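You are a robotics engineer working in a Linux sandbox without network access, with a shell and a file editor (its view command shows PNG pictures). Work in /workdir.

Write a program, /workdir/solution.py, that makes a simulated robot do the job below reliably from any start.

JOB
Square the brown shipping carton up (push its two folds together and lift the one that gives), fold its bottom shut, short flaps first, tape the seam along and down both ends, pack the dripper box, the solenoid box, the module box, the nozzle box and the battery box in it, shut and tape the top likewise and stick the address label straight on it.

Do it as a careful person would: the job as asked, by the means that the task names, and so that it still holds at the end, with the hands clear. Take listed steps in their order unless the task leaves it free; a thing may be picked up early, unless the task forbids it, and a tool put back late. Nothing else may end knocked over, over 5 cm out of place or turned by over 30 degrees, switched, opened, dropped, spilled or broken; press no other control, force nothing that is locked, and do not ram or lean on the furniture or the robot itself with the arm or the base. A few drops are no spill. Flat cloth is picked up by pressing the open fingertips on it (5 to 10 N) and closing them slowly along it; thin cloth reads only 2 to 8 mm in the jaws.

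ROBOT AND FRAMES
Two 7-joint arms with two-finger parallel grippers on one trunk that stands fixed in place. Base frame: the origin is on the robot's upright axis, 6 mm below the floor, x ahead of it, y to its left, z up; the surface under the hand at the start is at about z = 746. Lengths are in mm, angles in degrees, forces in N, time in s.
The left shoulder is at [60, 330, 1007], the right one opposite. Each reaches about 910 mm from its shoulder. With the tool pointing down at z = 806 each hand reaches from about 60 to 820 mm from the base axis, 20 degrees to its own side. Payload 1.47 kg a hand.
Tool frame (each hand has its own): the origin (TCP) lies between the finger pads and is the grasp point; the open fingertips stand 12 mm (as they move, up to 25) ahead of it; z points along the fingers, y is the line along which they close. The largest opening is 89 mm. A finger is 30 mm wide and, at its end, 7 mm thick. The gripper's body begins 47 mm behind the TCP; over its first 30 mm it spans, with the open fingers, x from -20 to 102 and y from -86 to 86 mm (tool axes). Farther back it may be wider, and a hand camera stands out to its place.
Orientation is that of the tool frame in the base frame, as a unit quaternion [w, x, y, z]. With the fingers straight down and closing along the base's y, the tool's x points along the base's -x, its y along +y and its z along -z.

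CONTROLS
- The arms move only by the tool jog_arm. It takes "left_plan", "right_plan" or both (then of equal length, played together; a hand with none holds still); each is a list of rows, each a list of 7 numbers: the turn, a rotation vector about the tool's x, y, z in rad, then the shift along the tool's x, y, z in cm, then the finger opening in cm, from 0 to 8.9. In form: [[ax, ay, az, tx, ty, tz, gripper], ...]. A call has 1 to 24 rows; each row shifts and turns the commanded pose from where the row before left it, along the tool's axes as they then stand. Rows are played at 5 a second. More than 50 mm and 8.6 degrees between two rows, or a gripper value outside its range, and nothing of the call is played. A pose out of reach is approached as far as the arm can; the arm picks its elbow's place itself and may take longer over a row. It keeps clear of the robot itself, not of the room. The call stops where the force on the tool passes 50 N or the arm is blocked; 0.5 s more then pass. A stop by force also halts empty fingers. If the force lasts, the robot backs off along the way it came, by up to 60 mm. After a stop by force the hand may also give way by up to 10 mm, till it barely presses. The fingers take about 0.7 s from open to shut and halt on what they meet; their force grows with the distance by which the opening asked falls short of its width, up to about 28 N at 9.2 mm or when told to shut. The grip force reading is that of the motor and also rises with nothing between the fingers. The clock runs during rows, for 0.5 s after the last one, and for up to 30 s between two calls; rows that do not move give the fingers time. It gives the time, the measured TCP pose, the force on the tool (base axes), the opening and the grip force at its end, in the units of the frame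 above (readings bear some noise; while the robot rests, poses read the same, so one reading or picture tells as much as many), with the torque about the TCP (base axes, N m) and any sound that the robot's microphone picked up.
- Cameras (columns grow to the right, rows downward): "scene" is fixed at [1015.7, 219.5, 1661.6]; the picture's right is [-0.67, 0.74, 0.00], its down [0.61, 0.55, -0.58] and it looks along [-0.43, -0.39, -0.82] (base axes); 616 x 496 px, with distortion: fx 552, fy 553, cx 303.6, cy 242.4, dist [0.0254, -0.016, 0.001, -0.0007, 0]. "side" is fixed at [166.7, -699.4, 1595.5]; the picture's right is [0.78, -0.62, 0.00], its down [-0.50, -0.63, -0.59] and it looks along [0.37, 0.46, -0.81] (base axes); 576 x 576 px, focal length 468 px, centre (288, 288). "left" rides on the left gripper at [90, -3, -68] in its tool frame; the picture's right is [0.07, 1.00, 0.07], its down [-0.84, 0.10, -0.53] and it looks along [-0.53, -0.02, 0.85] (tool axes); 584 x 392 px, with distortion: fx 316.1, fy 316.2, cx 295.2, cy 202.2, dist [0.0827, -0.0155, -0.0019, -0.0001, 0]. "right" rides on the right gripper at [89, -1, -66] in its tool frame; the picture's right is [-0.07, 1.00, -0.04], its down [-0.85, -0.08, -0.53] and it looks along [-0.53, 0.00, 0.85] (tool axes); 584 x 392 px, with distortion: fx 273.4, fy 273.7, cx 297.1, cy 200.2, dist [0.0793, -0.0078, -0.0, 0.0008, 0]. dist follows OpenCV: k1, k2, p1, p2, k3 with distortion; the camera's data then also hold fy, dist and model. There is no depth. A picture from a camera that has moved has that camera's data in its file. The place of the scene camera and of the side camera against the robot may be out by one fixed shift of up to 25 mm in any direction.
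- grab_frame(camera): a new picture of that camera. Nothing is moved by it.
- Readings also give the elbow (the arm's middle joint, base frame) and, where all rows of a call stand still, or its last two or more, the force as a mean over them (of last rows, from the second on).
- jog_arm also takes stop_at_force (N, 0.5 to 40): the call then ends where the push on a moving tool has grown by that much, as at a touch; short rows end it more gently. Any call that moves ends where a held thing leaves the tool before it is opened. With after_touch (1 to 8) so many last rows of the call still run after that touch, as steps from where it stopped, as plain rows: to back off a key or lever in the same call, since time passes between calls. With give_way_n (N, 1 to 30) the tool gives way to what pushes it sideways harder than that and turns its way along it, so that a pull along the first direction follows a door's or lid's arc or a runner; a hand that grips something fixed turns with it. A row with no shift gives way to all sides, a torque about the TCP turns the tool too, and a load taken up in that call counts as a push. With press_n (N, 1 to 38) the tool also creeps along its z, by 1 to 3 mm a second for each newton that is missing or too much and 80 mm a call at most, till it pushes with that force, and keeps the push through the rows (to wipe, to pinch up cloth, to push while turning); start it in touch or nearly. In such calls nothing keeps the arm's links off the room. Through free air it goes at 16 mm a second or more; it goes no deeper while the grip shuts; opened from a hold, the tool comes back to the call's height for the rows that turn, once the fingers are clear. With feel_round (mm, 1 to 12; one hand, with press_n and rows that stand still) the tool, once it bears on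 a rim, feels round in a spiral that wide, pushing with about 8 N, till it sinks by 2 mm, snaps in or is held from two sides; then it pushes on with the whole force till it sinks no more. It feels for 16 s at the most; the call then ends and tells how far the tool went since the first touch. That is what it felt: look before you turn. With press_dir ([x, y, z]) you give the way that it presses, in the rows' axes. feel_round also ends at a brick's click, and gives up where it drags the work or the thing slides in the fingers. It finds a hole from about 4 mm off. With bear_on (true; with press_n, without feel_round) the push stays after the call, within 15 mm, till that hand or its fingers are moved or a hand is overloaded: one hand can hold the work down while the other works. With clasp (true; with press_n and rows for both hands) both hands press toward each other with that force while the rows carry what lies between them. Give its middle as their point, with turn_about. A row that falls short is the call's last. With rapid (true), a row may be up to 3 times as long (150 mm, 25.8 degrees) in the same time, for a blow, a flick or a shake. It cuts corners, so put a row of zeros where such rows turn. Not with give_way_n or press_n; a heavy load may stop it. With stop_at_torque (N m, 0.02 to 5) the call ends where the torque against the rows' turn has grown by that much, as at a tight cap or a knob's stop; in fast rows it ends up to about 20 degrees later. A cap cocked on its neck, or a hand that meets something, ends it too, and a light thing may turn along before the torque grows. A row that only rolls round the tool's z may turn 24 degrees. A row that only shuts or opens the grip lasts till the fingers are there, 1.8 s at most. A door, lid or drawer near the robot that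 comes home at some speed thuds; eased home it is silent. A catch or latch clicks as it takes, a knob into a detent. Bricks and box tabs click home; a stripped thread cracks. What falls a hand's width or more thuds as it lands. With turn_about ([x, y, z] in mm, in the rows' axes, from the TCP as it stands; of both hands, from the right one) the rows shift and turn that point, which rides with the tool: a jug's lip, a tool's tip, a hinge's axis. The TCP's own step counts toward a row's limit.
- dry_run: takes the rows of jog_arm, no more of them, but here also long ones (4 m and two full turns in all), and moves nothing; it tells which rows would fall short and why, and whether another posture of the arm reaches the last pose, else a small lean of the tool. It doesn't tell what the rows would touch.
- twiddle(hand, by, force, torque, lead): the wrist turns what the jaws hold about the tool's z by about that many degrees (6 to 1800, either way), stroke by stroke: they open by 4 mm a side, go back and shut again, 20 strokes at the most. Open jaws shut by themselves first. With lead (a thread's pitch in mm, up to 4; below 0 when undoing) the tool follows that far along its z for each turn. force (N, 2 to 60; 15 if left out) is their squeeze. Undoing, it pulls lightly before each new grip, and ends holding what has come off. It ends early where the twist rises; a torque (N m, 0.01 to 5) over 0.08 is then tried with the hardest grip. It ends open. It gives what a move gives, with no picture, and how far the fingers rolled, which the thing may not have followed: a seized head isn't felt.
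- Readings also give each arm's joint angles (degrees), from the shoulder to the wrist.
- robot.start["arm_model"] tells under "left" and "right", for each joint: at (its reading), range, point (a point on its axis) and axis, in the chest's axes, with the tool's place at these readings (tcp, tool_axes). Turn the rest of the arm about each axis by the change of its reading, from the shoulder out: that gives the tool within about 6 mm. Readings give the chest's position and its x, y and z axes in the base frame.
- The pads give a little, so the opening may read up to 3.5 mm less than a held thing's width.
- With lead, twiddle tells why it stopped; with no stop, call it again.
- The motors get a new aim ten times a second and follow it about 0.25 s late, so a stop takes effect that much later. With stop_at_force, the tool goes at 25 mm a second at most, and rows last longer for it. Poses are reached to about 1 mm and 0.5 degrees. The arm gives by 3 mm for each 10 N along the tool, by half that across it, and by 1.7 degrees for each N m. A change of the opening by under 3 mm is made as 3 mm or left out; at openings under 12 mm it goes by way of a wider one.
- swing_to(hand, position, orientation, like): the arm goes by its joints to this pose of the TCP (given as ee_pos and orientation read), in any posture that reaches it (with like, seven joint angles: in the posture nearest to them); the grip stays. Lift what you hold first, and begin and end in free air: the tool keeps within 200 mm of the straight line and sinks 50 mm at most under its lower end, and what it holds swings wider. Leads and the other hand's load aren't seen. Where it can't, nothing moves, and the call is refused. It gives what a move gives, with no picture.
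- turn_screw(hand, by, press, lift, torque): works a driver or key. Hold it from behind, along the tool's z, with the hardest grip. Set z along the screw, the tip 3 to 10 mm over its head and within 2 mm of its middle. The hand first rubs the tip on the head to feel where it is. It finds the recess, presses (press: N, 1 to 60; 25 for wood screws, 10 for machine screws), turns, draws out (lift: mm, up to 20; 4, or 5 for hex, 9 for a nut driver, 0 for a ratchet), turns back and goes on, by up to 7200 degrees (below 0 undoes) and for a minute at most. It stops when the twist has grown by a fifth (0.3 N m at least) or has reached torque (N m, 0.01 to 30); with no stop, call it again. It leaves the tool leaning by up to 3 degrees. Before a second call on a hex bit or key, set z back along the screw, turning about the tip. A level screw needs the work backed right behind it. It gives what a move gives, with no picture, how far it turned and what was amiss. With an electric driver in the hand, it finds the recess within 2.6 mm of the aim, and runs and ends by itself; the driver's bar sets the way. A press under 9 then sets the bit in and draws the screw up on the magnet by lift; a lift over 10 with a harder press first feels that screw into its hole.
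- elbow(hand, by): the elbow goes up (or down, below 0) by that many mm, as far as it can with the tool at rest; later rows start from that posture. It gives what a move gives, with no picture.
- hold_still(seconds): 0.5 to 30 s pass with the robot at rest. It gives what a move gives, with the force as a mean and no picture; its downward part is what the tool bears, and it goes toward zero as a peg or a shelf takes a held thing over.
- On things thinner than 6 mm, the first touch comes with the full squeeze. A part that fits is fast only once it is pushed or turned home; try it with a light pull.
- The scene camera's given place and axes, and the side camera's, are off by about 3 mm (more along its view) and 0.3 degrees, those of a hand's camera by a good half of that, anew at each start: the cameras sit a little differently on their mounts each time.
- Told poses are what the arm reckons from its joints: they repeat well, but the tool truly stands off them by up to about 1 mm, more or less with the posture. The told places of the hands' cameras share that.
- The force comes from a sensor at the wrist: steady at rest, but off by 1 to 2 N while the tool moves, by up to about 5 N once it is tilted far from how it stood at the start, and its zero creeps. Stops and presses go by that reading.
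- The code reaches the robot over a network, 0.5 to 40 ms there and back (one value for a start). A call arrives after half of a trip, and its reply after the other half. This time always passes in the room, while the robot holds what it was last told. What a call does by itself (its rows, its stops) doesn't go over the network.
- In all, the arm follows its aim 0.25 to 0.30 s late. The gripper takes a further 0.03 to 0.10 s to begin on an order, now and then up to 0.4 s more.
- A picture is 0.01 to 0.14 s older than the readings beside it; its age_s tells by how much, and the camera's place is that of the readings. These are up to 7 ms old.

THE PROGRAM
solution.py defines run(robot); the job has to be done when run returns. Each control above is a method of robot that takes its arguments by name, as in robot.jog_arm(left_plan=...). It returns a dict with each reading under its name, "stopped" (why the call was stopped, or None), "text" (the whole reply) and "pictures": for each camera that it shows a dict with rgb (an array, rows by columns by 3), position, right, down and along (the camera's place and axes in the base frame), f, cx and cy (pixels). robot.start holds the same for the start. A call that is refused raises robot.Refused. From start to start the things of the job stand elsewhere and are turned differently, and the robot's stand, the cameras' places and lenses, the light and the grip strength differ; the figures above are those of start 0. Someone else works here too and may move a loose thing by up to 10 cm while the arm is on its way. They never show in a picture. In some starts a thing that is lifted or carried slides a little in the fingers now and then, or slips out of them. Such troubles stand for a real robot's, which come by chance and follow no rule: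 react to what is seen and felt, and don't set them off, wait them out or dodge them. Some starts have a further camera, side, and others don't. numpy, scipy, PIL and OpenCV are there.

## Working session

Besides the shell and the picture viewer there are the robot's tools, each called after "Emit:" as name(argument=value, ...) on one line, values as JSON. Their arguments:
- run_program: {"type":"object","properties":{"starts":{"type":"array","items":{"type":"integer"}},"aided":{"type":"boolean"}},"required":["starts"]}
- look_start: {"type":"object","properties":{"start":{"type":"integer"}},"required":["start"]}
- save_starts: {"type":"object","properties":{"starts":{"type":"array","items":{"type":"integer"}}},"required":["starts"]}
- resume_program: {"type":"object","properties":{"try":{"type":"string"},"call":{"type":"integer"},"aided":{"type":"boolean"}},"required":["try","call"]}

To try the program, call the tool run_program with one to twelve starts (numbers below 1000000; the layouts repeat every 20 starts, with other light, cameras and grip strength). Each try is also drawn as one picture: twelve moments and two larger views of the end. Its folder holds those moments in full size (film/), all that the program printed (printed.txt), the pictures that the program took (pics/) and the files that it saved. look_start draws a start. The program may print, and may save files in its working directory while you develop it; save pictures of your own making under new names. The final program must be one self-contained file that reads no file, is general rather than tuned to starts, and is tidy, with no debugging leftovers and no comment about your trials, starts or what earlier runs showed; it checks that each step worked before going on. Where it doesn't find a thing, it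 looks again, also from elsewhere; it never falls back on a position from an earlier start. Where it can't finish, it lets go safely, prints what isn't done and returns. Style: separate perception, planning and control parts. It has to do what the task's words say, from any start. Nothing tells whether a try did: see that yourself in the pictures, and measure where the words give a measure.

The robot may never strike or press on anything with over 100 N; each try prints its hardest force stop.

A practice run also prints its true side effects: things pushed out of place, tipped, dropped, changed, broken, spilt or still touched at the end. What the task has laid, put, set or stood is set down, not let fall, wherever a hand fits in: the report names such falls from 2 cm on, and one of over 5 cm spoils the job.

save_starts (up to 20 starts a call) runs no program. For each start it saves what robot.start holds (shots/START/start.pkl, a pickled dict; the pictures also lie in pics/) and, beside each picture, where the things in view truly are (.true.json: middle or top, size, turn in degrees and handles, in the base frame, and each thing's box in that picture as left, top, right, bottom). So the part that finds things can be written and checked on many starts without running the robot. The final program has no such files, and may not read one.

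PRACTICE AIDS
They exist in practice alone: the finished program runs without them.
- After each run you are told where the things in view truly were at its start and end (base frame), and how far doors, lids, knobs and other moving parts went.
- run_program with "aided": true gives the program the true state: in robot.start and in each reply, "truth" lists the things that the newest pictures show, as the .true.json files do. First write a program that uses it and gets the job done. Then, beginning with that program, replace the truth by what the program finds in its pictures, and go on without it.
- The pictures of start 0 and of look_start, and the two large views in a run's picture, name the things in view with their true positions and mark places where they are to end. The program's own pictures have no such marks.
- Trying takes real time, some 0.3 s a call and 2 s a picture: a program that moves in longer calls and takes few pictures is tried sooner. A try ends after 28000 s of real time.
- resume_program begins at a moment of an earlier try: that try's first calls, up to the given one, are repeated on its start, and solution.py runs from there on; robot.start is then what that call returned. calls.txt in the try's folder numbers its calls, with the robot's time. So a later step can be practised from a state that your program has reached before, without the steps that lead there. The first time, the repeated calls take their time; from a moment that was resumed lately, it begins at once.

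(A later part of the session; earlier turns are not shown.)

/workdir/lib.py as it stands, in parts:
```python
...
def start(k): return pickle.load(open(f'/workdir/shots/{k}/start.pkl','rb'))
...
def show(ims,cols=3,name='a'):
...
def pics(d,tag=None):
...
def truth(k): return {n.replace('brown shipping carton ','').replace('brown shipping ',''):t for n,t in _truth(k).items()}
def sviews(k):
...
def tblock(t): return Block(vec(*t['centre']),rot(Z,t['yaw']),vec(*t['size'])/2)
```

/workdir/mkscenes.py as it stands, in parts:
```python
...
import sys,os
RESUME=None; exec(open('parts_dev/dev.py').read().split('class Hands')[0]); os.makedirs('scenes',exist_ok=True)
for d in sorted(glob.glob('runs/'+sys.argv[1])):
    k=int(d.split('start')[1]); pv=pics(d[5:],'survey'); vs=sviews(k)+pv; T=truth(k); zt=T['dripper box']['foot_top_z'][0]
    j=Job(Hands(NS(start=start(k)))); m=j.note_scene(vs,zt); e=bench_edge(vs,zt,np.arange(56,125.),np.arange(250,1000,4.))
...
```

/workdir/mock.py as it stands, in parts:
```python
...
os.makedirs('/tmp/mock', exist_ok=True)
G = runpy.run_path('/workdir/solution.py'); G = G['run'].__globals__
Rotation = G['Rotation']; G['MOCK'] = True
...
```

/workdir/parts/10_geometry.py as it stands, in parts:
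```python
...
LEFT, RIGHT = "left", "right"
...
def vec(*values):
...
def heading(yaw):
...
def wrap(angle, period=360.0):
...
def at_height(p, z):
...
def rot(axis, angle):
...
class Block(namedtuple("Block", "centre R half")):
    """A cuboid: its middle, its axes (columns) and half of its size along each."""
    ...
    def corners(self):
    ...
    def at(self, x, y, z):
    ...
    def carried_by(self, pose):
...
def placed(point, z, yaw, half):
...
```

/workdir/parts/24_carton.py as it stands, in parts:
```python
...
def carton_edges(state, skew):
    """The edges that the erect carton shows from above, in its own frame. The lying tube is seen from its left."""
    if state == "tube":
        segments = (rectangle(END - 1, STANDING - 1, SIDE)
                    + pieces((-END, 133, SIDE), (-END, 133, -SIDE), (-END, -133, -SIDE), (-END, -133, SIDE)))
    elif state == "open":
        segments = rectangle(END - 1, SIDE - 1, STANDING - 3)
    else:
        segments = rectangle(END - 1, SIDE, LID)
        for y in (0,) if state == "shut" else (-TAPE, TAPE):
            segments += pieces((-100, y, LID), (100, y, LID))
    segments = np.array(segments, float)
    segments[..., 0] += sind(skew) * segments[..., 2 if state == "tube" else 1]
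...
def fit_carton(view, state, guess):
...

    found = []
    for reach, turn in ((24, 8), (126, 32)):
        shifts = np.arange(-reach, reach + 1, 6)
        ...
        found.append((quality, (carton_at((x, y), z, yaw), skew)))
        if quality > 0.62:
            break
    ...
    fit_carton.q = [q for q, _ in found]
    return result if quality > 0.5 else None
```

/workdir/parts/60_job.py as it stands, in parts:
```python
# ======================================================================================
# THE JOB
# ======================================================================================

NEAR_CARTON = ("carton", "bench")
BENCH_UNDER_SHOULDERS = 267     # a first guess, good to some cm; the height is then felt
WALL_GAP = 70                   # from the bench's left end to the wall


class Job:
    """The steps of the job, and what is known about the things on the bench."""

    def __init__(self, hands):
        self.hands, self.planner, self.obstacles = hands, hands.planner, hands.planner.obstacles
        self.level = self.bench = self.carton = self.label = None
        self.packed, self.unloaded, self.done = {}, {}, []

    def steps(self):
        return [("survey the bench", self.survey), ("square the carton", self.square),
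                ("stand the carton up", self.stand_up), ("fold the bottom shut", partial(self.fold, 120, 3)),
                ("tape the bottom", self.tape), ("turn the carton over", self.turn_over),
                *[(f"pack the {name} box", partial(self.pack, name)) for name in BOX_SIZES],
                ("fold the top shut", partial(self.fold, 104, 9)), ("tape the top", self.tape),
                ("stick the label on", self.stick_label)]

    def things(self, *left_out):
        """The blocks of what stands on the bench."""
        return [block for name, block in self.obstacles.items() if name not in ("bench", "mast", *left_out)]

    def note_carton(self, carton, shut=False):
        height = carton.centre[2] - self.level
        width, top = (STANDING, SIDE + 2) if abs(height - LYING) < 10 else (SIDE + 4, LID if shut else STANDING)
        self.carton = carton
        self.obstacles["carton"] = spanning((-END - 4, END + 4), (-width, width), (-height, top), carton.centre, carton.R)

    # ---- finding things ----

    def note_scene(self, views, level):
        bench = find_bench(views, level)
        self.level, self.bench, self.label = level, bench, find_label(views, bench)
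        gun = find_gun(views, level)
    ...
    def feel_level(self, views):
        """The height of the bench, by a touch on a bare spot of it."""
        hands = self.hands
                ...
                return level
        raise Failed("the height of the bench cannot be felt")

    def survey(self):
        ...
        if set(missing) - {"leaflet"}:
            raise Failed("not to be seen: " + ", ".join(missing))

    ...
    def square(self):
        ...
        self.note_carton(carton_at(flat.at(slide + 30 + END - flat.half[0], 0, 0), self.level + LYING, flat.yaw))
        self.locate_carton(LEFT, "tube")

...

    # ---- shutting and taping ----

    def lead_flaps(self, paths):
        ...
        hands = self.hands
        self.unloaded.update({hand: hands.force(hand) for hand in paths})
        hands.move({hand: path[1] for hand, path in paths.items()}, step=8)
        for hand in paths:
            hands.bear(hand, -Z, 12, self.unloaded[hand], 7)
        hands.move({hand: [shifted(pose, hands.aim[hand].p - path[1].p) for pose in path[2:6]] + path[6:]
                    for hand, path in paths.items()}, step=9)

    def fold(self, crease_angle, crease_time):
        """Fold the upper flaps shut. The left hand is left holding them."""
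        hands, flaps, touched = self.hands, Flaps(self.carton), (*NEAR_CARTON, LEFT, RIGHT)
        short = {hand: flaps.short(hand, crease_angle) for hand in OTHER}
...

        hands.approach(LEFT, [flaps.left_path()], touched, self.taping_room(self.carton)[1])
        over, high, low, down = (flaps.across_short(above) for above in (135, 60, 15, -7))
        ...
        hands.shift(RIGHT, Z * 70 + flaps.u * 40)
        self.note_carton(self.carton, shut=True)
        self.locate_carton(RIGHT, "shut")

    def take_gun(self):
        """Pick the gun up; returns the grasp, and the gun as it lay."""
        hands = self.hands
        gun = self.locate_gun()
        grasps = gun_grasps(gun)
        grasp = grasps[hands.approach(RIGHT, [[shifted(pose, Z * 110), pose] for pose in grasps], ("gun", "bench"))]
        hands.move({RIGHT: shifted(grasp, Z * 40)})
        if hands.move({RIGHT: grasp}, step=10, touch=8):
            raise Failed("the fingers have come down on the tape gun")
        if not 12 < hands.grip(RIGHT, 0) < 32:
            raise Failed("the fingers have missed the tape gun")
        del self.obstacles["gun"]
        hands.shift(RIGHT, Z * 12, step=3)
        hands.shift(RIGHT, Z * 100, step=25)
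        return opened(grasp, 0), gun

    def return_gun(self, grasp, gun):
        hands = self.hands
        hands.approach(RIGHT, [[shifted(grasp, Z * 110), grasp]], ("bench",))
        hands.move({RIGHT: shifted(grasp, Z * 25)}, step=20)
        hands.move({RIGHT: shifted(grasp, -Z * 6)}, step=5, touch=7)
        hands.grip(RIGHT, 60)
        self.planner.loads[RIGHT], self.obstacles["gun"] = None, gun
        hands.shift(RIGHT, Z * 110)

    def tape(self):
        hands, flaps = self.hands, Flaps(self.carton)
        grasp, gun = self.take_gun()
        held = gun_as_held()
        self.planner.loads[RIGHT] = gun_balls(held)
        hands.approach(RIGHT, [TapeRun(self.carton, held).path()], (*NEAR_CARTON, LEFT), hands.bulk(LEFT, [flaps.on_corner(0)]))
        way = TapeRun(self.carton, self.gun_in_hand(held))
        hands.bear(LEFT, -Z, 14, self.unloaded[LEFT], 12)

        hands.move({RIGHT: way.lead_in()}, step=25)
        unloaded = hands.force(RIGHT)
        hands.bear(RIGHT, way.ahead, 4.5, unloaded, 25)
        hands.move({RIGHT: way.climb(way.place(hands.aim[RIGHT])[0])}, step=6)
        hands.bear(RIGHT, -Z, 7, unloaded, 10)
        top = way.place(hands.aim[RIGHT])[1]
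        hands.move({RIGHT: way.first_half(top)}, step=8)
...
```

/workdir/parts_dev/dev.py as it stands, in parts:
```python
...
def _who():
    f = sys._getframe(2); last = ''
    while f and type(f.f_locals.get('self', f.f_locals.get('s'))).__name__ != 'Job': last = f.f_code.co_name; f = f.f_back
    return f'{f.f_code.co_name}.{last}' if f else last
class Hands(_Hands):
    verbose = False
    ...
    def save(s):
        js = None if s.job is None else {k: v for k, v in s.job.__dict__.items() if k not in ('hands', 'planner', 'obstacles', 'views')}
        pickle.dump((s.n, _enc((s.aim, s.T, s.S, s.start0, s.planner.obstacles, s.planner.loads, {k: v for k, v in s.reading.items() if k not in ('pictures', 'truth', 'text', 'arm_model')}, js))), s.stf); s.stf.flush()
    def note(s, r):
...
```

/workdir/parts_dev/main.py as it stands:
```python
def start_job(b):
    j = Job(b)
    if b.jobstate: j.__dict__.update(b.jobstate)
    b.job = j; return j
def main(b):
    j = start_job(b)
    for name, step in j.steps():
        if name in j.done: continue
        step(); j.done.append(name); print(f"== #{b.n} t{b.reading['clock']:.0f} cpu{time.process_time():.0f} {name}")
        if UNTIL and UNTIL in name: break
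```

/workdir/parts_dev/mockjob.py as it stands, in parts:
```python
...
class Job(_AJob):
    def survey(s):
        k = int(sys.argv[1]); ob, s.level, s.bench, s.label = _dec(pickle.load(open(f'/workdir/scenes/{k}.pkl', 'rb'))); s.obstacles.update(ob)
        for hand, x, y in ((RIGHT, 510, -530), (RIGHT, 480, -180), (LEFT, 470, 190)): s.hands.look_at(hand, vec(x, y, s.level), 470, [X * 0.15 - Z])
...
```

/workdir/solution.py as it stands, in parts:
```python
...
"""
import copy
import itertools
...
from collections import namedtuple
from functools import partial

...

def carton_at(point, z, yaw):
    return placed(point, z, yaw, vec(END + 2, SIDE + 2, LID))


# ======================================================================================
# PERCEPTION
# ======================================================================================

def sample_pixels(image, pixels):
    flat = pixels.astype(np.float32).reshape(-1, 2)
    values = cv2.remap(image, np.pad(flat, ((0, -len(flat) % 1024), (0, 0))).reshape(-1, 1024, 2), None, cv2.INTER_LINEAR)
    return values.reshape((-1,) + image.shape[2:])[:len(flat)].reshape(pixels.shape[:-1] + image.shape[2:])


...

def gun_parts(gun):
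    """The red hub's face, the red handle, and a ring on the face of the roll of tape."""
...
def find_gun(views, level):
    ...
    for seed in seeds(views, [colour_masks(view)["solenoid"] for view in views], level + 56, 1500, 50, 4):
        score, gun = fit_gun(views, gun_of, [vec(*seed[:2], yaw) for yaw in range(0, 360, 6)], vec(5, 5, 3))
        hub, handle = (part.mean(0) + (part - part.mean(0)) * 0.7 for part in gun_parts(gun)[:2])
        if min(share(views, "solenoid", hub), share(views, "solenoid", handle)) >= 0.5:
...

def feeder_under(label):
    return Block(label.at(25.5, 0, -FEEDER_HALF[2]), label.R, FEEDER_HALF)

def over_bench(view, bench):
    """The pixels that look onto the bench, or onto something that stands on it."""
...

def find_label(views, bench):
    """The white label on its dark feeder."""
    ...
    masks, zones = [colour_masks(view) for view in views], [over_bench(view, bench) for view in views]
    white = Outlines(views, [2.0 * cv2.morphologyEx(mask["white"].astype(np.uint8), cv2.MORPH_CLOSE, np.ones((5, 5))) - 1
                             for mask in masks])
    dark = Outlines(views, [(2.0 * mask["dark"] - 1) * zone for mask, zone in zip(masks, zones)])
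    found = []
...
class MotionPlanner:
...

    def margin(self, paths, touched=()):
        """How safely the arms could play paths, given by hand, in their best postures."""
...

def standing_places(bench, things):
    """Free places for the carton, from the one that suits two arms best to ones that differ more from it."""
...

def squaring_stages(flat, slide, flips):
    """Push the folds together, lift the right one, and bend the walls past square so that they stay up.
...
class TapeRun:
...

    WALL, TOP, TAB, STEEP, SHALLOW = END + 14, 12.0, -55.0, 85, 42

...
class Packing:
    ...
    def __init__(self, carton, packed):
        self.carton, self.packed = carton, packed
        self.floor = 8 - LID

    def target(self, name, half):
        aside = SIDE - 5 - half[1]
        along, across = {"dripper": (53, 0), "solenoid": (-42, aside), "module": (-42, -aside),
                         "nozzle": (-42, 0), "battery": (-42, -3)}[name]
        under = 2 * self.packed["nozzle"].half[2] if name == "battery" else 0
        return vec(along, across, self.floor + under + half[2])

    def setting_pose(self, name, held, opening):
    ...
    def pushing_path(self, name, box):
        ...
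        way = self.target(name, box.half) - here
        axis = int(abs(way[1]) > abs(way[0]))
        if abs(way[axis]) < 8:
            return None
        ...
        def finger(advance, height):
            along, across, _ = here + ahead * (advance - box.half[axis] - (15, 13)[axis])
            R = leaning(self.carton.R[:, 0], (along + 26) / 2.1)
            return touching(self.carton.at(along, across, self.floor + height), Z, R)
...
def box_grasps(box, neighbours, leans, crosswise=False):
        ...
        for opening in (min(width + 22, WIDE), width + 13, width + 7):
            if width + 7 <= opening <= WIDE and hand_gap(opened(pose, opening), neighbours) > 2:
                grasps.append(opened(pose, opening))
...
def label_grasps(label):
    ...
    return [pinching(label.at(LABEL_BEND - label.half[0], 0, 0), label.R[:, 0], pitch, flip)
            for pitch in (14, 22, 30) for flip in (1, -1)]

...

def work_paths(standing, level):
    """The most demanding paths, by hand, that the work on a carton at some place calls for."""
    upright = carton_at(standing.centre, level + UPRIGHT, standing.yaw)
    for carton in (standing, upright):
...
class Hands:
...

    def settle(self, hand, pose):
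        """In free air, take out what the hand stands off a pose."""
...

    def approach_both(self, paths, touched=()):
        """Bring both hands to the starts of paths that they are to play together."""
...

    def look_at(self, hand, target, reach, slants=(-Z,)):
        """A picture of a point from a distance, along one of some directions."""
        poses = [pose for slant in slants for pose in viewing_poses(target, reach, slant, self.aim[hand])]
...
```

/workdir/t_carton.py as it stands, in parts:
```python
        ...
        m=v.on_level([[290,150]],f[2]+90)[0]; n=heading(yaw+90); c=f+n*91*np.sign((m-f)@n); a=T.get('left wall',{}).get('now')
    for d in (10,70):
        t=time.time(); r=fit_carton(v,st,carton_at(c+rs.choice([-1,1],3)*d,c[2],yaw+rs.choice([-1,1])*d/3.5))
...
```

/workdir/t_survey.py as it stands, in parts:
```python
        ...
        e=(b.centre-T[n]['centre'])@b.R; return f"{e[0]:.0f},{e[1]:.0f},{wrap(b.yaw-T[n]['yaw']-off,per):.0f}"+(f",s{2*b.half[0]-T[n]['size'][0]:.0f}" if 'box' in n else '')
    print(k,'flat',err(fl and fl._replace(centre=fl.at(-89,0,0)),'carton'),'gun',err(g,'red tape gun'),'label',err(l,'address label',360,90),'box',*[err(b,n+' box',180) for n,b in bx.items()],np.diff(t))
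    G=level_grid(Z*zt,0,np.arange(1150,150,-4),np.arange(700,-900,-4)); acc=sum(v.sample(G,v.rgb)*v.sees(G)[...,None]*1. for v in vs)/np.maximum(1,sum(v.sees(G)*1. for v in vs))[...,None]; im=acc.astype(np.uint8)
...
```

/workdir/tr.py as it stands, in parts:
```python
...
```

View /workdir/v/a.png

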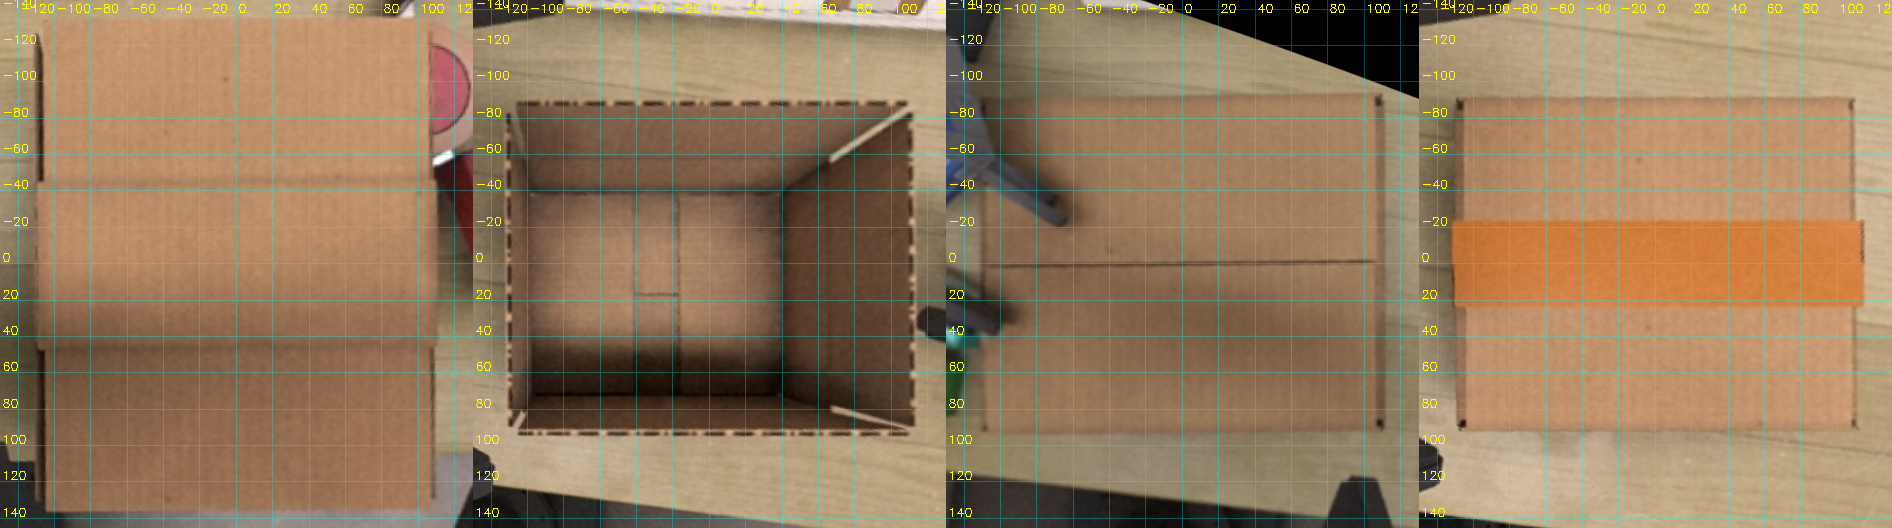

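```bash
cd /workdir && python3 - <<'E'
p='parts/24_carton.py'; s=open(p).read()
a=s.index('    if state == "tube":\n        segments = (rect'); b=s.index('    segments = np.array(segments, float)')
s=s[:a]+'''    if state == "tube":
        segments = (rectangle(END - 2, STANDING, SIDE)
                    + pieces((-END, 133, SIDE), (-END, 133, -SIDE), (-END, -133, -SIDE), (-END, -133, SIDE)))
    elif state == "open":
        segments = 2 * rectangle(END, SIDE, STANDING - 3) + rectangle(END - 4, SIDE - 4, STANDING - 3)
    else:
        segments = rectangle(END, SIDE, LID - 3)
        for y in (-1.3, 1.3) if state == "shut" else (-TAPE, TAPE):
            segments += pieces((-100, y, LID), (100, y, LID))
'''+s[b:]
s=s.replace('quality > 0.62','quality > 0.72').replace('quality > 0.5 ','quality > 0.6 ')
open(p,'w').write(s)
E
sed -i 's/for d in (10,70)/for d in (10,)/' t_carton.py; python3 t_carton.py '03[36]_start2'
```

```text
/033_start2/p0031_left tube 94.8 [0.85] [-12.    0.8] [0.1 2.6] 0.2s |
033_start2/p0049_right open 89.3 [0.75] [1.4 4. ] [-0.1  0.6] 0.2s |
036_start2/p0081_right shut 89.5 [0.78] [2.1 1.6] [-0.4  0.8] 0.2s |
/036_start2/p0130_left taped 89.5 [0.85] [1.7 0.7] [-0.1  0.6] 0.2s |
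/036_start2/p0158_left open None [0.82] [ 3.2 -0.2] [ 0.6 -0.5] 0.2s |
/036_start2/p0179_left open 89.5 [0.81] [ 3.1 -0.2] [0.4 0.5] 0.2s |
/036_start2/p0200_left open 89.5 [0.83] [ 3.  -0.5] [ 0.4 -0.7] 0.2s |
/036_start2/p0220_left open 89.5 [0.83] [ 3.1 -0.2] [ 0.4 -0.7] 0.2s |
/036_start2/p0239_left open 89.5 [0.83] [ 2.9 -0.4] [ 0.4 -0.5] 0.2s |
/036_start2/p0255_left open 89.5 [0.83] [ 3.2 -0.3] [ 0.4 -0.7] 0.2s |
036_start2/p0289_right shut 89.5 [0.76] [2.3 0.8] [ 0.4 -0.5] 0.2s |
/036_start2/p0336_left taped 89.5 [0.85] [ 1.8 -1.2] [ 0.4 -0.4] 0.2s |
```

```bash
cd /workdir && cat > mkscenes2.py <<'E'
from lib import *
import sys,os
RESUME=None; exec(open('parts_dev/dev.py').read().split('class Hands')[0])
src=open('parts/22_things.py').read().replace('< 900','< 2500'); exec(src)
for k in range(10,20):
    T={**truth(k+20),**truth(k)}; zt=truth(k)['dripper box']['foot_top_z'][0]; hv=sviews(k); s=start(k); h=Hands(NS(start=s))
    fv=[h.view(s['pictures'][c]) for c in ('scene','side') if c in s['pictures']]; vs=hv+fv
    j=Job(h); m=j.note_scene(vs,zt); e=bench_edge(vs,zt,np.arange(56,125.),np.arange(250,1000,4.))
    j.obstacles['wall']=spanning((e.distance+WALL_GAP,3000),(-3000,3000),(0,3000),R=rot(Z,e.yaw))
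    for n in BOX_SIZES: j.obstacles[n]=tblock(T[n+' box'])
    L=T['address label']; j.label=placed(L['centre'],zt+75.4,L['yaw']+90,LABEL_HALF); j.obstacles['feeder']=feeder_under(j.label)
    C=T['carton']; j.obstacles['carton']=placed(vec(*C['centre'])+heading(C['yaw'])*90,zt+6,C['yaw'],FLAT_HALF)
    print(k,m,end='; '); pickle.dump(_enc((j.obstacles,j.level,j.bench,j.label)),open(f'scenes/{k}.pkl','wb'))
E
python3 mkscenes2.py; cat > plan_view.py <<'E'
from lib import *
import sys,os
RESUME=None; exec(open('parts_dev/dev.py').read().split('class Hands')[0])
def draw(ob,bench,label,k,extra=(),S=.27):
    im=np.full((int(950*S),int(1400*S),3),255,np.uint8)
    P=lambda p: np.int32(np.stack([(600-p[...,1])*S,(1050-p[...,0])*S],-1))
    def poly(b,c,t=-1):
        h=cv2.convexHull(P(b.corners())); cv2.fillConvexPoly(im,h,c) if t<0 else cv2.polylines(im,[h],True,c,t)
    poly(bench,(235,225,200))
    col=dict(carton=(170,120,80),gun=(200,60,60),leaflet=(190,190,190),feeder=(50,50,50),dripper=(0,160,0),solenoid=(255,0,0),module=(0,160,160),nozzle=(0,0,255),battery=(220,190,0))
    for n,c in col.items():
        if n in ob: poly(ob[n],c)
    if 'gun' in ob: cv2.circle(im,tuple(P(ob['gun'].at(*GUN_GRIP)).tolist()),3,(0,0,0),-1)
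    cv2.circle(im,tuple(P(ob['carton'].at(-190,0,0)).tolist()),3,(0,0,0),-1)
    poly(label,(255,255,255))
    for b in extra: poly(b,(255,0,255),1)
    for y in (330,-330): cv2.circle(im,tuple(P(vec(60,y,0)).tolist()),int(720*S),(150,150,255),1)
    cv2.drawMarker(im,tuple(P(vec(480,-165,0)).tolist()),(0,0,0),0,8); cv2.putText(im,str(k),(4,18),0,.6,(0,0,0),2); return im
def scene(k): return _dec(pickle.load(open(f'/workdir/scenes/{k}.pkl','rb')))
if __name__=='__main__':
    show([draw(s[0],s[2],s[3],k) for k in range(20) for s in [scene(k)]],5)
E
python3 plan_view.py
```

```text
10 []; 11 ['dripper']; 12 []; 13 []; 14 []; 15 ['gun']; 16 ['module']; 17 ['gun']; 18 []; 19 ['module']; 
```

View /workdir/v/a.png

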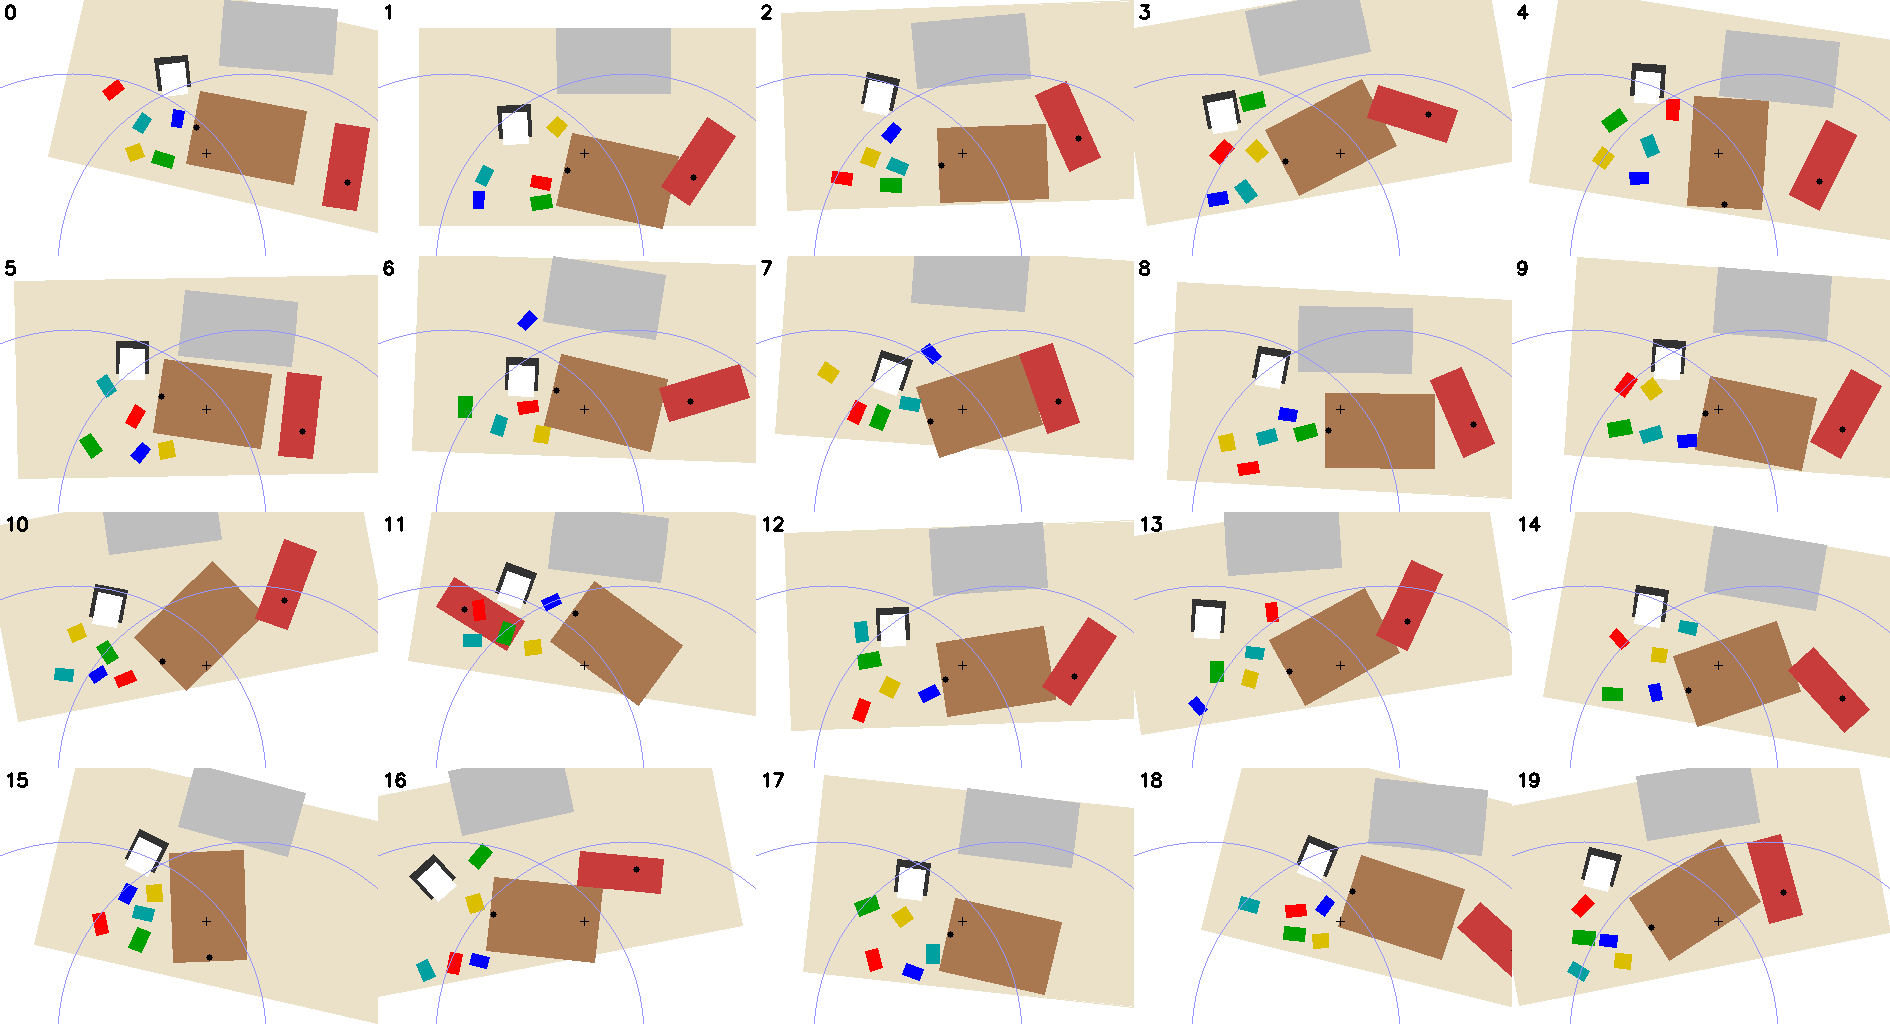

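```bash
cd /workdir
python3 - <<'E'
from plan_view import *
from plan_view import _enc
for k,p,yaw in ((11,(430,-610),-20),(15,(480,-470),-15),(17,(450,-650),-10)):
    s=scene(k); s[0]['gun']=Block(at_height(p,s[1]+29),rot(Z,yaw)@rot(X,180),GUN_HALF); pickle.dump(_enc(s),open(f'scenes/{k}.pkl','wb'))
ims=[]
for v in pics('036_start2','gun_in_hand'):
    g=gun_as_held().carried_by(v.poses[RIGHT])
    def gun_of(x):
        R=g.R@rot(Y,x[2]); return Block(g.at(*GUN_GRIP+(x[0],x[1],0))-R@GUN_GRIP,R,GUN_HALF)
    sc,f=fit_gun([v],gun_of,[np.zeros(3)],vec(3,3,2)); t=v.truth.get('red tape gun')
    print(round(sc),(f.at(*GUN_ROLLER)-g.at(*GUN_ROLLER))@g.R,(f.centre-g.centre)@g.R,t and (vec(*t['centre'])-g.centre)@g.R)
    im=v.rgb.copy()
    for G,c in ((g,(0,255,0)),(f,(0,255,255))):
        for part in gun_parts(G): cv2.polylines(im,[cv2.convexHull(v.project(part).astype(np.int32))],True,c,1)
        cv2.polylines(im,[v.project(np.array([G.at(*GUN_ROLLER+Z*z) for z in (-26,26)])).astype(np.int32)],True,c,2)
    ims.append(im)
for v,n in zip(pics('036_start2','locate_box'),BOX_SIZES):
    b=find_box([v],n,730.1); t=tblock(v.truth[n+' box']); print(n,b.centre-t.centre,2*(b.half-t.half),round(wrap(b.yaw-t.yaw,180),1))
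for v in pics('036_start2','locate_gun'):
    b=find_gun([v],730.1); t=tblock(v.truth['red tape gun']); print(b.centre-t.centre,round(wrap(b.yaw-t.yaw),1))
for v,n in zip(pics('036_start2','check_packed'),BOX_SIZES):
    t=tblock(v.truth[n+' box']); b=find_box([v],n,t.centre[2]-t.half[2]); print(n,b and (b.centre-t.centre,2*(b.half-t.half),round(wrap(b.yaw-t.yaw,180),1)))
show(ims,3)
print({n:sorted({tuple(np.argsort(truth(k)[n+' box']['size'])[[0]].tolist()+[truth(k)[n+' box'].get('tilt')]) for k in range(40) if n+' box' in truth(k)}) for n in BOX_SIZES})
E
```

```text
6150 [-2.1 -1.3 -1.8] [-2.1 -1.3 -0.5] [ 0.1 -0.3 -0.5]
6159 [ -2.   -0.2 -14.8] [-1.6 -0.2 -4.3] [-0.  -0.5 -1.9]
dripper [ 0.3 -0.4 -0.1] [ 0.3  0.5 -0.4] 0.3
solenoid [ 0.6 -0.9  0.3] [1.8 1.5 1.5] -0.2
module [ 0.6 -0.6  0.1] [1.1 1.1 0.1] 0.4
nozzle [ 1.5 -1.2  0.2] [1.3 0.2 0.1] 0.1
battery [ 1.4  0.1 -0.1] [-0.3 -0.2 -0.5] -1.2Traceback (most recent call last):
  File "<stdin>", line 20, in <module>
KeyError: 'red tape gun'
```

View /workdir/v/a.png

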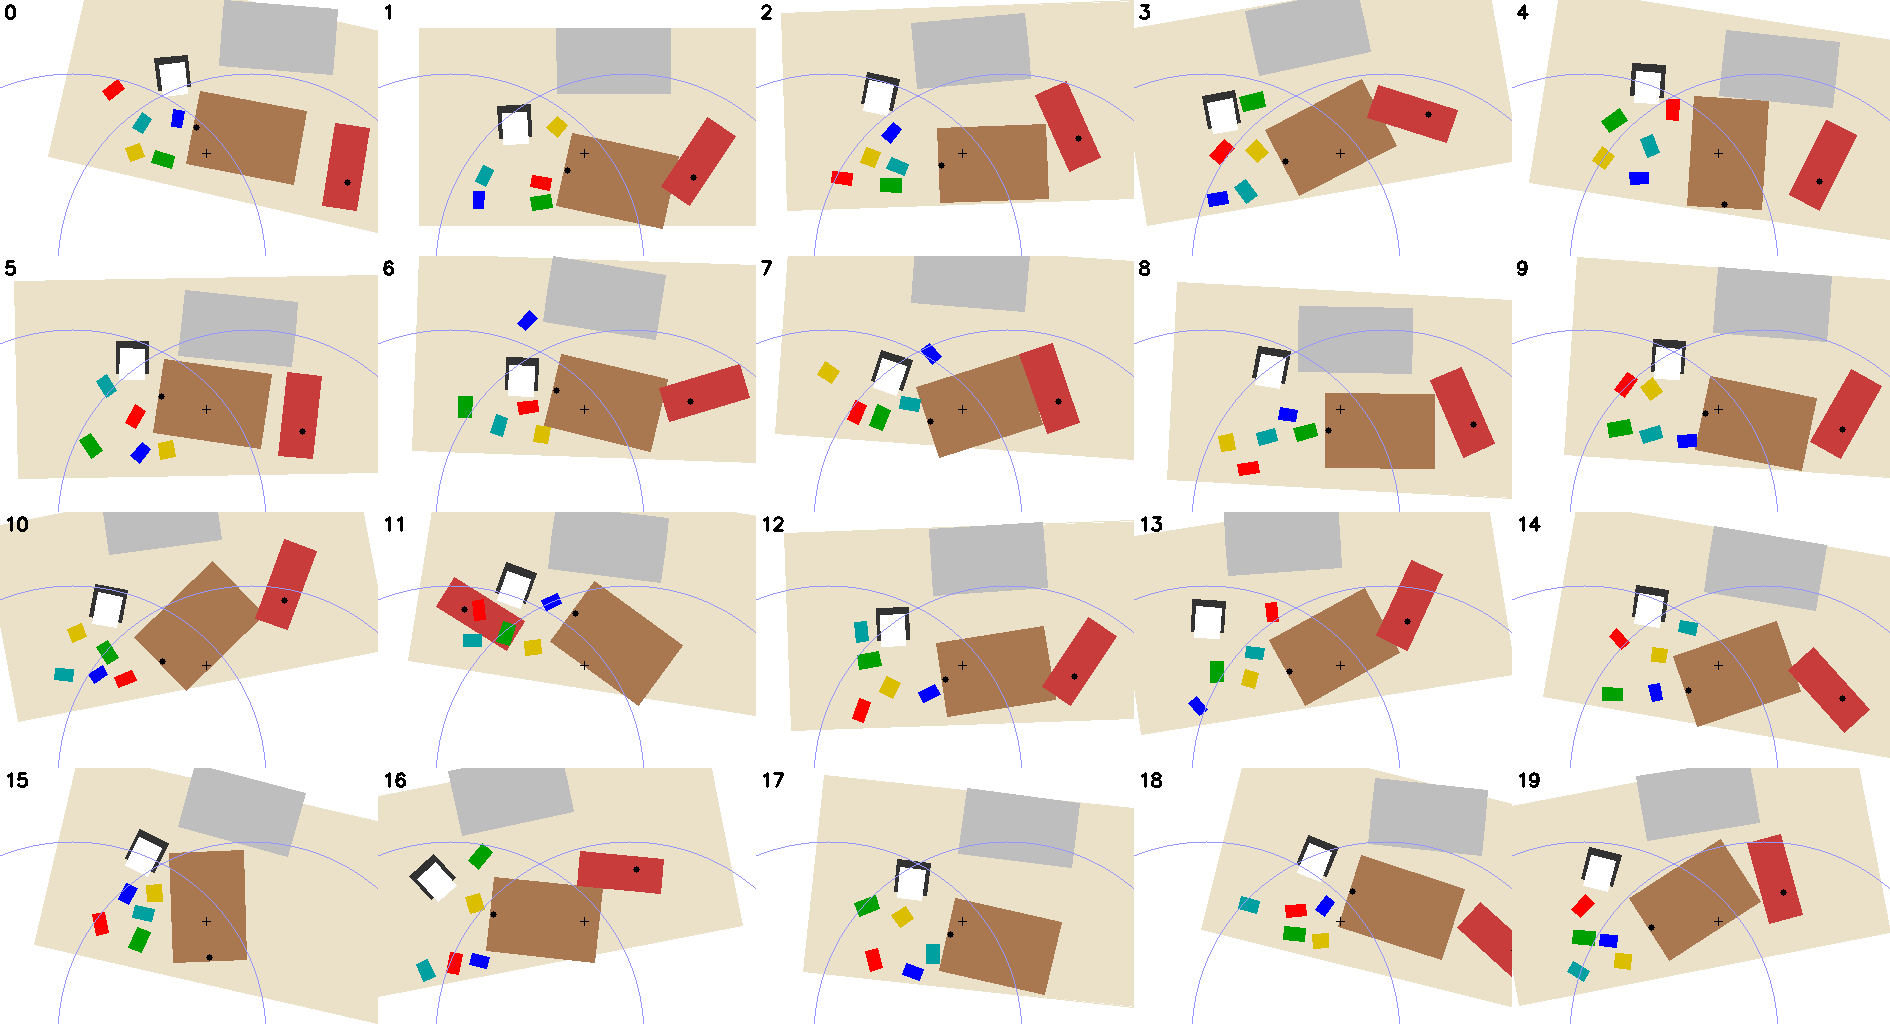

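```bash
cd /workdir && cat > t_held.py <<'E'
from lib import *
import sys
ims=[]
for v in pics(sys.argv[1],'gun_in_hand'):
    g=gun_as_held().carried_by(v.poses[RIGHT]); im=v.rgb.copy()
    for part in gun_parts(g): cv2.polylines(im,[cv2.convexHull(v.project(part).astype(np.int32))],True,(0,255,0),1)
    cv2.polylines(im,[v.project(np.array([g.at(*GUN_ROLLER+Z*z) for z in (-26,26)])).astype(np.int32)],True,(0,255,0),2)
    ims.append(im)
show(ims,2)
E
python3 t_held.py 036_start2 && python3 - <<'E'
from lib import *
for v,n in zip(pics('036_start2','check_packed'),BOX_SIZES):
    t=tblock(v.truth[n+' box']); b=find_box([v],n,t.centre[2]-t.half[2]); print(n,b and (b.centre-t.centre,2*(b.half-t.half),round(wrap(b.yaw-t.yaw,180),1)))
print({n:sorted({(int(np.argmin(T[n+' box']['size'][::-1])),T[n+' box'].get('tilt')) for T in map(truth,range(40)) if n+' box' in T}) for n in BOX_SIZES})
E
```

```text
dripper (array([ 1.9, -3.3, -0.5]), array([-1. , -0.3, -1. ]), -0.7)
solenoid (array([ 0.1, -1.1,  1.5]), array([4.2, 2.9, 2.9]), -1.5)
module (array([ 0.6, -2.7, -0. ]), array([ 0.8,  0.9, -0.1]), 0.9)
nozzle (array([ 0.8, -1. ,  0. ]), array([1.1, 0.1, 0. ]), -0.9)
battery (array([ 1.2, -3.2,  0.3]), array([2.6, 2.4, 0.6]), -1.5)
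{'dripper': [(0, 0)], 'solenoid': [(0, 0)], 'module': [(0, 0)], 'nozzle': [(0, 0)], 'battery': [(0, 0)]}
```

View /workdir/v/a.png

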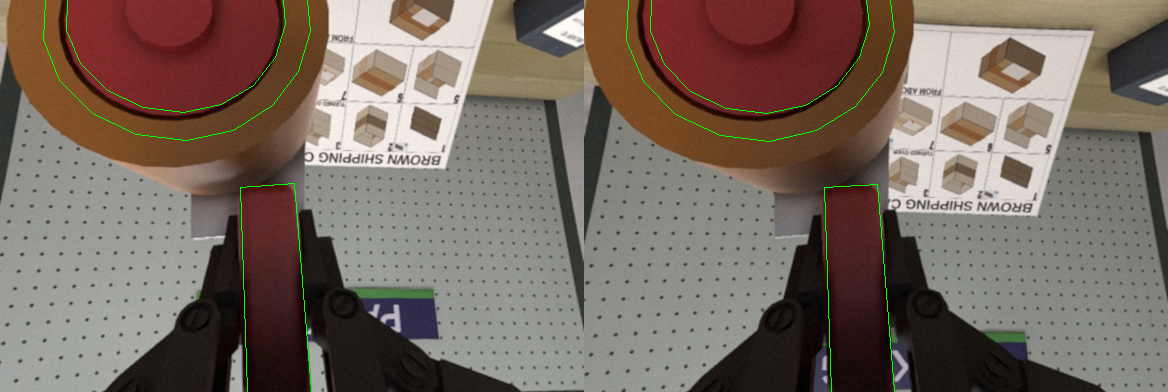

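```bash
cd /workdir && cp -r parts /tmp/parts_old && python3 - <<'E'
def sub(p,*pairs):
    s=open(p).read()
    for a,b in pairs:
        if isinstance(a,tuple):
            i=s.index(a[0]); j=s.index(a[1],i) if a[1] else len(s); s=s[:i]+b+s[j:]
        else:
            assert a in s,a; s=s.replace(a,b)
    open(p,'w').write(s)
open('ed.py','w').write('''def sub(p,*pairs):
    import glob
    p=p if '/' in p else glob.glob('/workdir/parts/'+p+'*')[0]; s=open(p).read()
    for a,b in pairs:
        if isinstance(a,tuple):
            i=s.index(a[0]); j=s.index(a[1],i) if a[1] else len(s); s=s[:i]+b+s[j:]
        else:
            assert a in s,a; s=s.replace(a,b)
    open(p,'w').write(s)
''')
from ed import sub
sub('10',('from functools import partial','from functools import lru_cache, partial'),
('''def carton_at(point, z, yaw):
    return placed(point, z, yaw, vec(END + 2, SIDE + 2, LID))
''','''def carton_at(point, z, yaw):
    return placed(point, z, yaw, vec(END, SIDE, LID))


def gun_blocks(gun):
    """The handle, the roll and the nose."""
    return [spanning(x, y, (-29, 29), gun.centre, gun.R)
            for x, y in (((-154, -16), (3, 30)), ((-18, 94), (-63, 52)), ((94, 156), (0, 65)))]


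def feeder_under(label):
    return Block(label.at(25.5, 0, -FEEDER_HALF[2]), label.R, FEEDER_HALF)
'''))
sub('22',(('def feeder_under','def over_bench'),''),
(('def gun_parts','    found = []\n    for seed in seeds(views, [colour_masks(view)["solenoid"]'),'''def circle(radius):
    return radius * np.array([heading(angle) for angle in range(0, 361, 15)])


def red_parts(gun):
    """The face of the hub, and the handle."""
    parts = (GUN_ROLL + circle(37) - 27 * Z, spanning((-150, -23), (6.5, 26.5), (-14, 14)).corners())
    return [gun.centre + part @ gun.R.T for part in parts]


def find_gun(views, level):
    def gun_of(x):
        R = rot(Z, x[2]) @ rot(X, 180)
        return Block(at_height(x, level + GUN_HALF[2]) - R @ GUN_ROLL, R, GUN_HALF)

    outlines = Outlines(views, [2.0 * colour_masks(view)["solenoid"] - 1 for view in views])
'''),
('''        score, gun = fit_gun(views, gun_of, [vec(*seed[:2], yaw) for yaw in range(0, 360, 6)], vec(5, 5, 3))
        hub, handle = (part.mean(0) + (part - part.mean(0)) * 0.7 for part in gun_parts(gun)[:2])''',
'''        score, best = climb(lambda x: sum(outlines.weight(part, seed) for part in red_parts(gun_of(x))),
                            [vec(*seed[:2], yaw) for yaw in range(0, 360, 6)], vec(5, 5, 3))
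        gun = gun_of(best)
        hub, handle = (part.mean(0) + (part - part.mean(0)) * 0.7 for part in red_parts(gun))'''))
s=open('parts/24_carton.py').read().rstrip()+'''


def shows_tape(view, line, across):
    """Whether all of a line is more orange than the board to both sides of it."""
    rows = [np.linspace(*line, 12) + across * side * 2 * TAPE for side in (-1, 0, 1)]
    before, tape, behind = (view.sample(row, cv2.blur(view.tones[..., 1:].sum(-1), (3, 3))) for row in rows)
    return np.mean(tape > np.minimum(before, behind) + 0.1) > 0.6


def fit_held_gun(view, gun):
    """The gun as it really sits in the fingers, from the rims of its roll; None if it is not there."""
    rims = np.array([segment for radius in (38.5, 54) for segment in pieces(*(GUN_ROLL + circle(radius) - 25 * Z))])

    def gun_of(x):
        R = gun.R @ rot(Y, x[2])
        return Block(gun.at(*(GUN_GRIP + (x[0], x[1], 0))) - R @ GUN_GRIP, R, GUN_HALF)

    def contrast(x):
        return edges.contrast(gun_of(x).centre + rims @ gun_of(x).R.T)

    seen = view.sees(gun.centre + rims @ gun.R.T).all(1)
    starts = [vec(x, 0, pitch) for x in range(-24, 25, 2) for pitch in range(-12, 7, 2)]
    for blur in (3.0, 1.2):
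        edges = Edges(view, blur)
        quality, *starts = climb(lambda x: contrast(x)[seen].mean(), starts, vec(1.5, 1, 1))
    return gun_of(starts[0]) if quality > 0.55 else None

'''
open('parts/24_carton.py','w').write(s)
sub('30',(('    def margin(self, paths',None),'''    def margin(self, hand, path, touched=()):
        """How safely an arm could play a path in its best posture."""
        return max(self.best_trails(hand, path, self.arms[hand].rest, None, touched)[1], default=0)

'''))
sub('40',
(('def standing_places','def squaring_stages'),'''def spread_out(places, ideal, scale, suits, most):
    """Some suitable places that differ from each other, from the one nearest to an ideal on."""
    chosen = []
    for place in sorted(map(np.array, places), key=lambda place: norm((place - ideal) / scale)):
        if len(chosen) < most and all(norm((place - other) / scale) > 0.8 for other in chosen) and suits(place):
            chosen.append(place)
            yield place


@lru_cache(maxsize=None)
def hand_points(opening):
    return np.vstack([part.points(10 if i < 4 else 25) for i, part in enumerate(hand_blocks(opening))])


def hand_gap(poses, blocks):
    """The least distance between the gripper, in some poses, and some blocks."""
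    points = np.vstack([pose.p + hand_points(round(pose.g)) @ pose.R.T for pose in poses])
    return min((block.distance(points).min() for block in blocks), default=np.inf)


def from_above(pose, height=110):
    return [shifted(pose, Z * height), pose]


def dragged(flat, goal):
    """The flat carton on its way to a place; it has shifted before it has turned much."""
    return [placed(flat.centre + (goal.centre - flat.centre) * min(1, 2.5 * share), flat.centre[2],
                   flat.yaw + wrap(goal.yaw - flat.yaw) * share ** 1.5, FLAT_HALF) for share in np.linspace(0, 1, 11)]


def dragging_stages(flat, goal, flips):
    """Two fingertips pin the flat carton and slide it along."""
    aside = -90 - flat.yaw - wrap(goal.yaw - flat.yaw) / 2

    def finger(hand, carton, above=0):
        out = OUTWARD[hand] * heading(carton.yaw + aside)
        return touching(carton.at(0, 0, FLAT_HALF[2] + above) + 100 * out, Z, frame(-Z - 0.4 * out, np.cross(Z, out) * flips[hand]))

    return [Stage(both(finger, (flat, 90), (flat, 3))),
            Stage(both(finger, *[(carton, 3) for carton in dragged(flat, goal)]), 8),
            Stage(both(finger, (goal, 90)))]


'''),
('WALL, TOP, TAB, STEEP, SHALLOW = END + 14, 12.0, -55.0, 85, 42','WALL, TAB, STEEP, SHALLOW = END + 14, -42.0, 85, 42'),
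('''        along, across = {"dripper": (53, 0), "solenoid": (-42, aside), "module": (-42, -aside),
                         "nozzle": (-42, 0), "battery": (-42, -3)}[name]
        under = 2 * self.packed["nozzle"].half[2] if name == "battery" else 0
        return vec(along, across, self.floor + under + half[2])
''','''        if name == "battery":
            under = self.packed["nozzle"]
            return (under.centre - self.carton.centre) @ self.carton.R + Z * (under.half[2] + half[2])
        places = {"dripper": (END - 9 - half[0], 0), "solenoid": (-30, aside), "module": (-30, -aside), "nozzle": (-30, 0)}
        return vec(*places[name], self.floor + half[2])
'''),('self.floor = 8 - LID','self.floor = 6 - LID'),
('''        axis = int(abs(way[1]) > abs(way[0]))
        if abs(way[axis]) < 8:''','''        axis = 0 if name == "dripper" else 1
        if name in ("nozzle", "battery") or abs(way[axis]) < 7:'''),
('(along + 26) / 2.1)','(along + 32) / 2.1)'),
('hand_gap(opened(pose, opening), neighbours)','hand_gap([opened(pose, opening)], neighbours)'),
('for pitch in (14, 22, 30)','for pitch in (14, 22, 30, 38)'),
(('\n\ndef work_paths',None),'\n'))
sub('50',
('''    def settle(self''','''    def grip_gently(self, hand, width):
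        """Close on a thing of about this width with some 12 N; tells whether it is there."""
        asked = width - 2
        while self.grip(hand, asked) > width - 9:
            if self.width(hand) - asked > 4:
                return self.width(hand) < width + 7
            asked = self.width(hand) - 5.5
        return False

    def settle(self'''),
('''    def approach_both(self''','''    def reach(self, hand, paths, touched=()):
        """Like `approach`, but the other hand is idle and makes way if it has to."""
        try:
            return self.approach(hand, paths, touched)
        except NoWay:
            self.park(OTHER[hand])
            return self.approach(hand, paths, touched)

    def withdraw(self, hand, height):
        """Raise a hand straight up to a height, or as far as it gets."""
        self.resync(hand)
        with contextlib.suppress(Failed):
            self.shift(hand, Z * max(height - self.aim[hand].p[2], 1), step=20)

    def approach_both(self'''),
(('\n    def look_at',None),'\n'))
sub('10',('import copy','import contextlib\nimport copy'))
E
cat > parts/45_scene.py <<'E'

NEAR_CARTON = ("carton", "bench")
NEAR_THINGS = (*NEAR_CARTON, "gun", "feeder", *BOX_SIZES)
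FLIPS = [{LEFT: left, RIGHT: right} for left in (1, -1) for right in (1, -1)]


def least(margins):
    """The least of some margins; they are worked out only as long as none rules the matter out."""
    result = np.inf
    for margin in margins:
        result = min(result, margin)
        if result <= 0:
            break
    return result


def first_good(rated, enough=16):
    """Of some pairs of a margin and a choice, the first with enough margin, or else the one with the most."""
    best = 0, None
    for pair in rated:
        best = max(best, pair, key=score_of)
        if best[0] >= enough:
            break
    return best


def chosen(rated, wanted, enough=14):
    margin, choice = first_good(rated, enough)
    if margin <= 0:
        raise Failed(f"there is no {wanted}")
    return choice


class Scene:
    """What is known about the things on the bench, and the choices of places and grips that follow from it."""

    def __init__(self, planner):
        self.planner, self.obstacles = planner, planner.obstacles
        self.level = self.bench = self.carton = self.label = None
        self.packed = {}

    def things(self, *left_out):
        """The blocks of what stands on and around the bench."""
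        return [part for name, block in self.obstacles.items() if name not in ("bench", "mast", *left_out)
                for part in (gun_blocks(block) if name == "gun" else [block])]

    def carton_bulk(self, carton, shut=False):
        height = carton.centre[2] - self.level
        width, top = (STANDING, SIDE + 2) if abs(height - LYING) < 10 else (SIDE + 4, LID if shut else STANDING)
        return spanning((-END - 4, END + 4), (-width, width), (-height, top), carton.centre, carton.R)

    def note_carton(self, carton, shut=False):
        self.carton, self.obstacles["carton"] = carton, self.carton_bulk(carton, shut)

    def margin(self, stages):
        """How safely both hands could play some stages. Fingers may pass the small things closely."""
        paths = whole(stages)
        gap = 4 * (hand_gap(paths[LEFT] + paths[RIGHT], self.things("carton")) - 2)
        return least(itertools.chain([gap], (self.planner.margin(hand, paths[hand], NEAR_THINGS) for hand in paths)))

    # ---- the carton ----

    def squaring(self, flat):
        """The margin for squaring the carton where it lies, with the stages and the tube that comes of them."""
        def rated():
            for slide, flips in itertools.product((130, 80), FLIPS):
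                tube = carton_at(flat.at(slide + 30 + END - flat.half[0], 0, 0), self.level + LYING, flat.yaw)
                if abs(wrap(flat.yaw + 85)) < 42 and room_at(tube.centre, self.bench, self.things())[1] > 105:
                    stages = squaring_stages(flat, slide, flips)
                    yield self.margin(stages), (stages, tube)

        margin, plan = first_good(rated())
        if plan:
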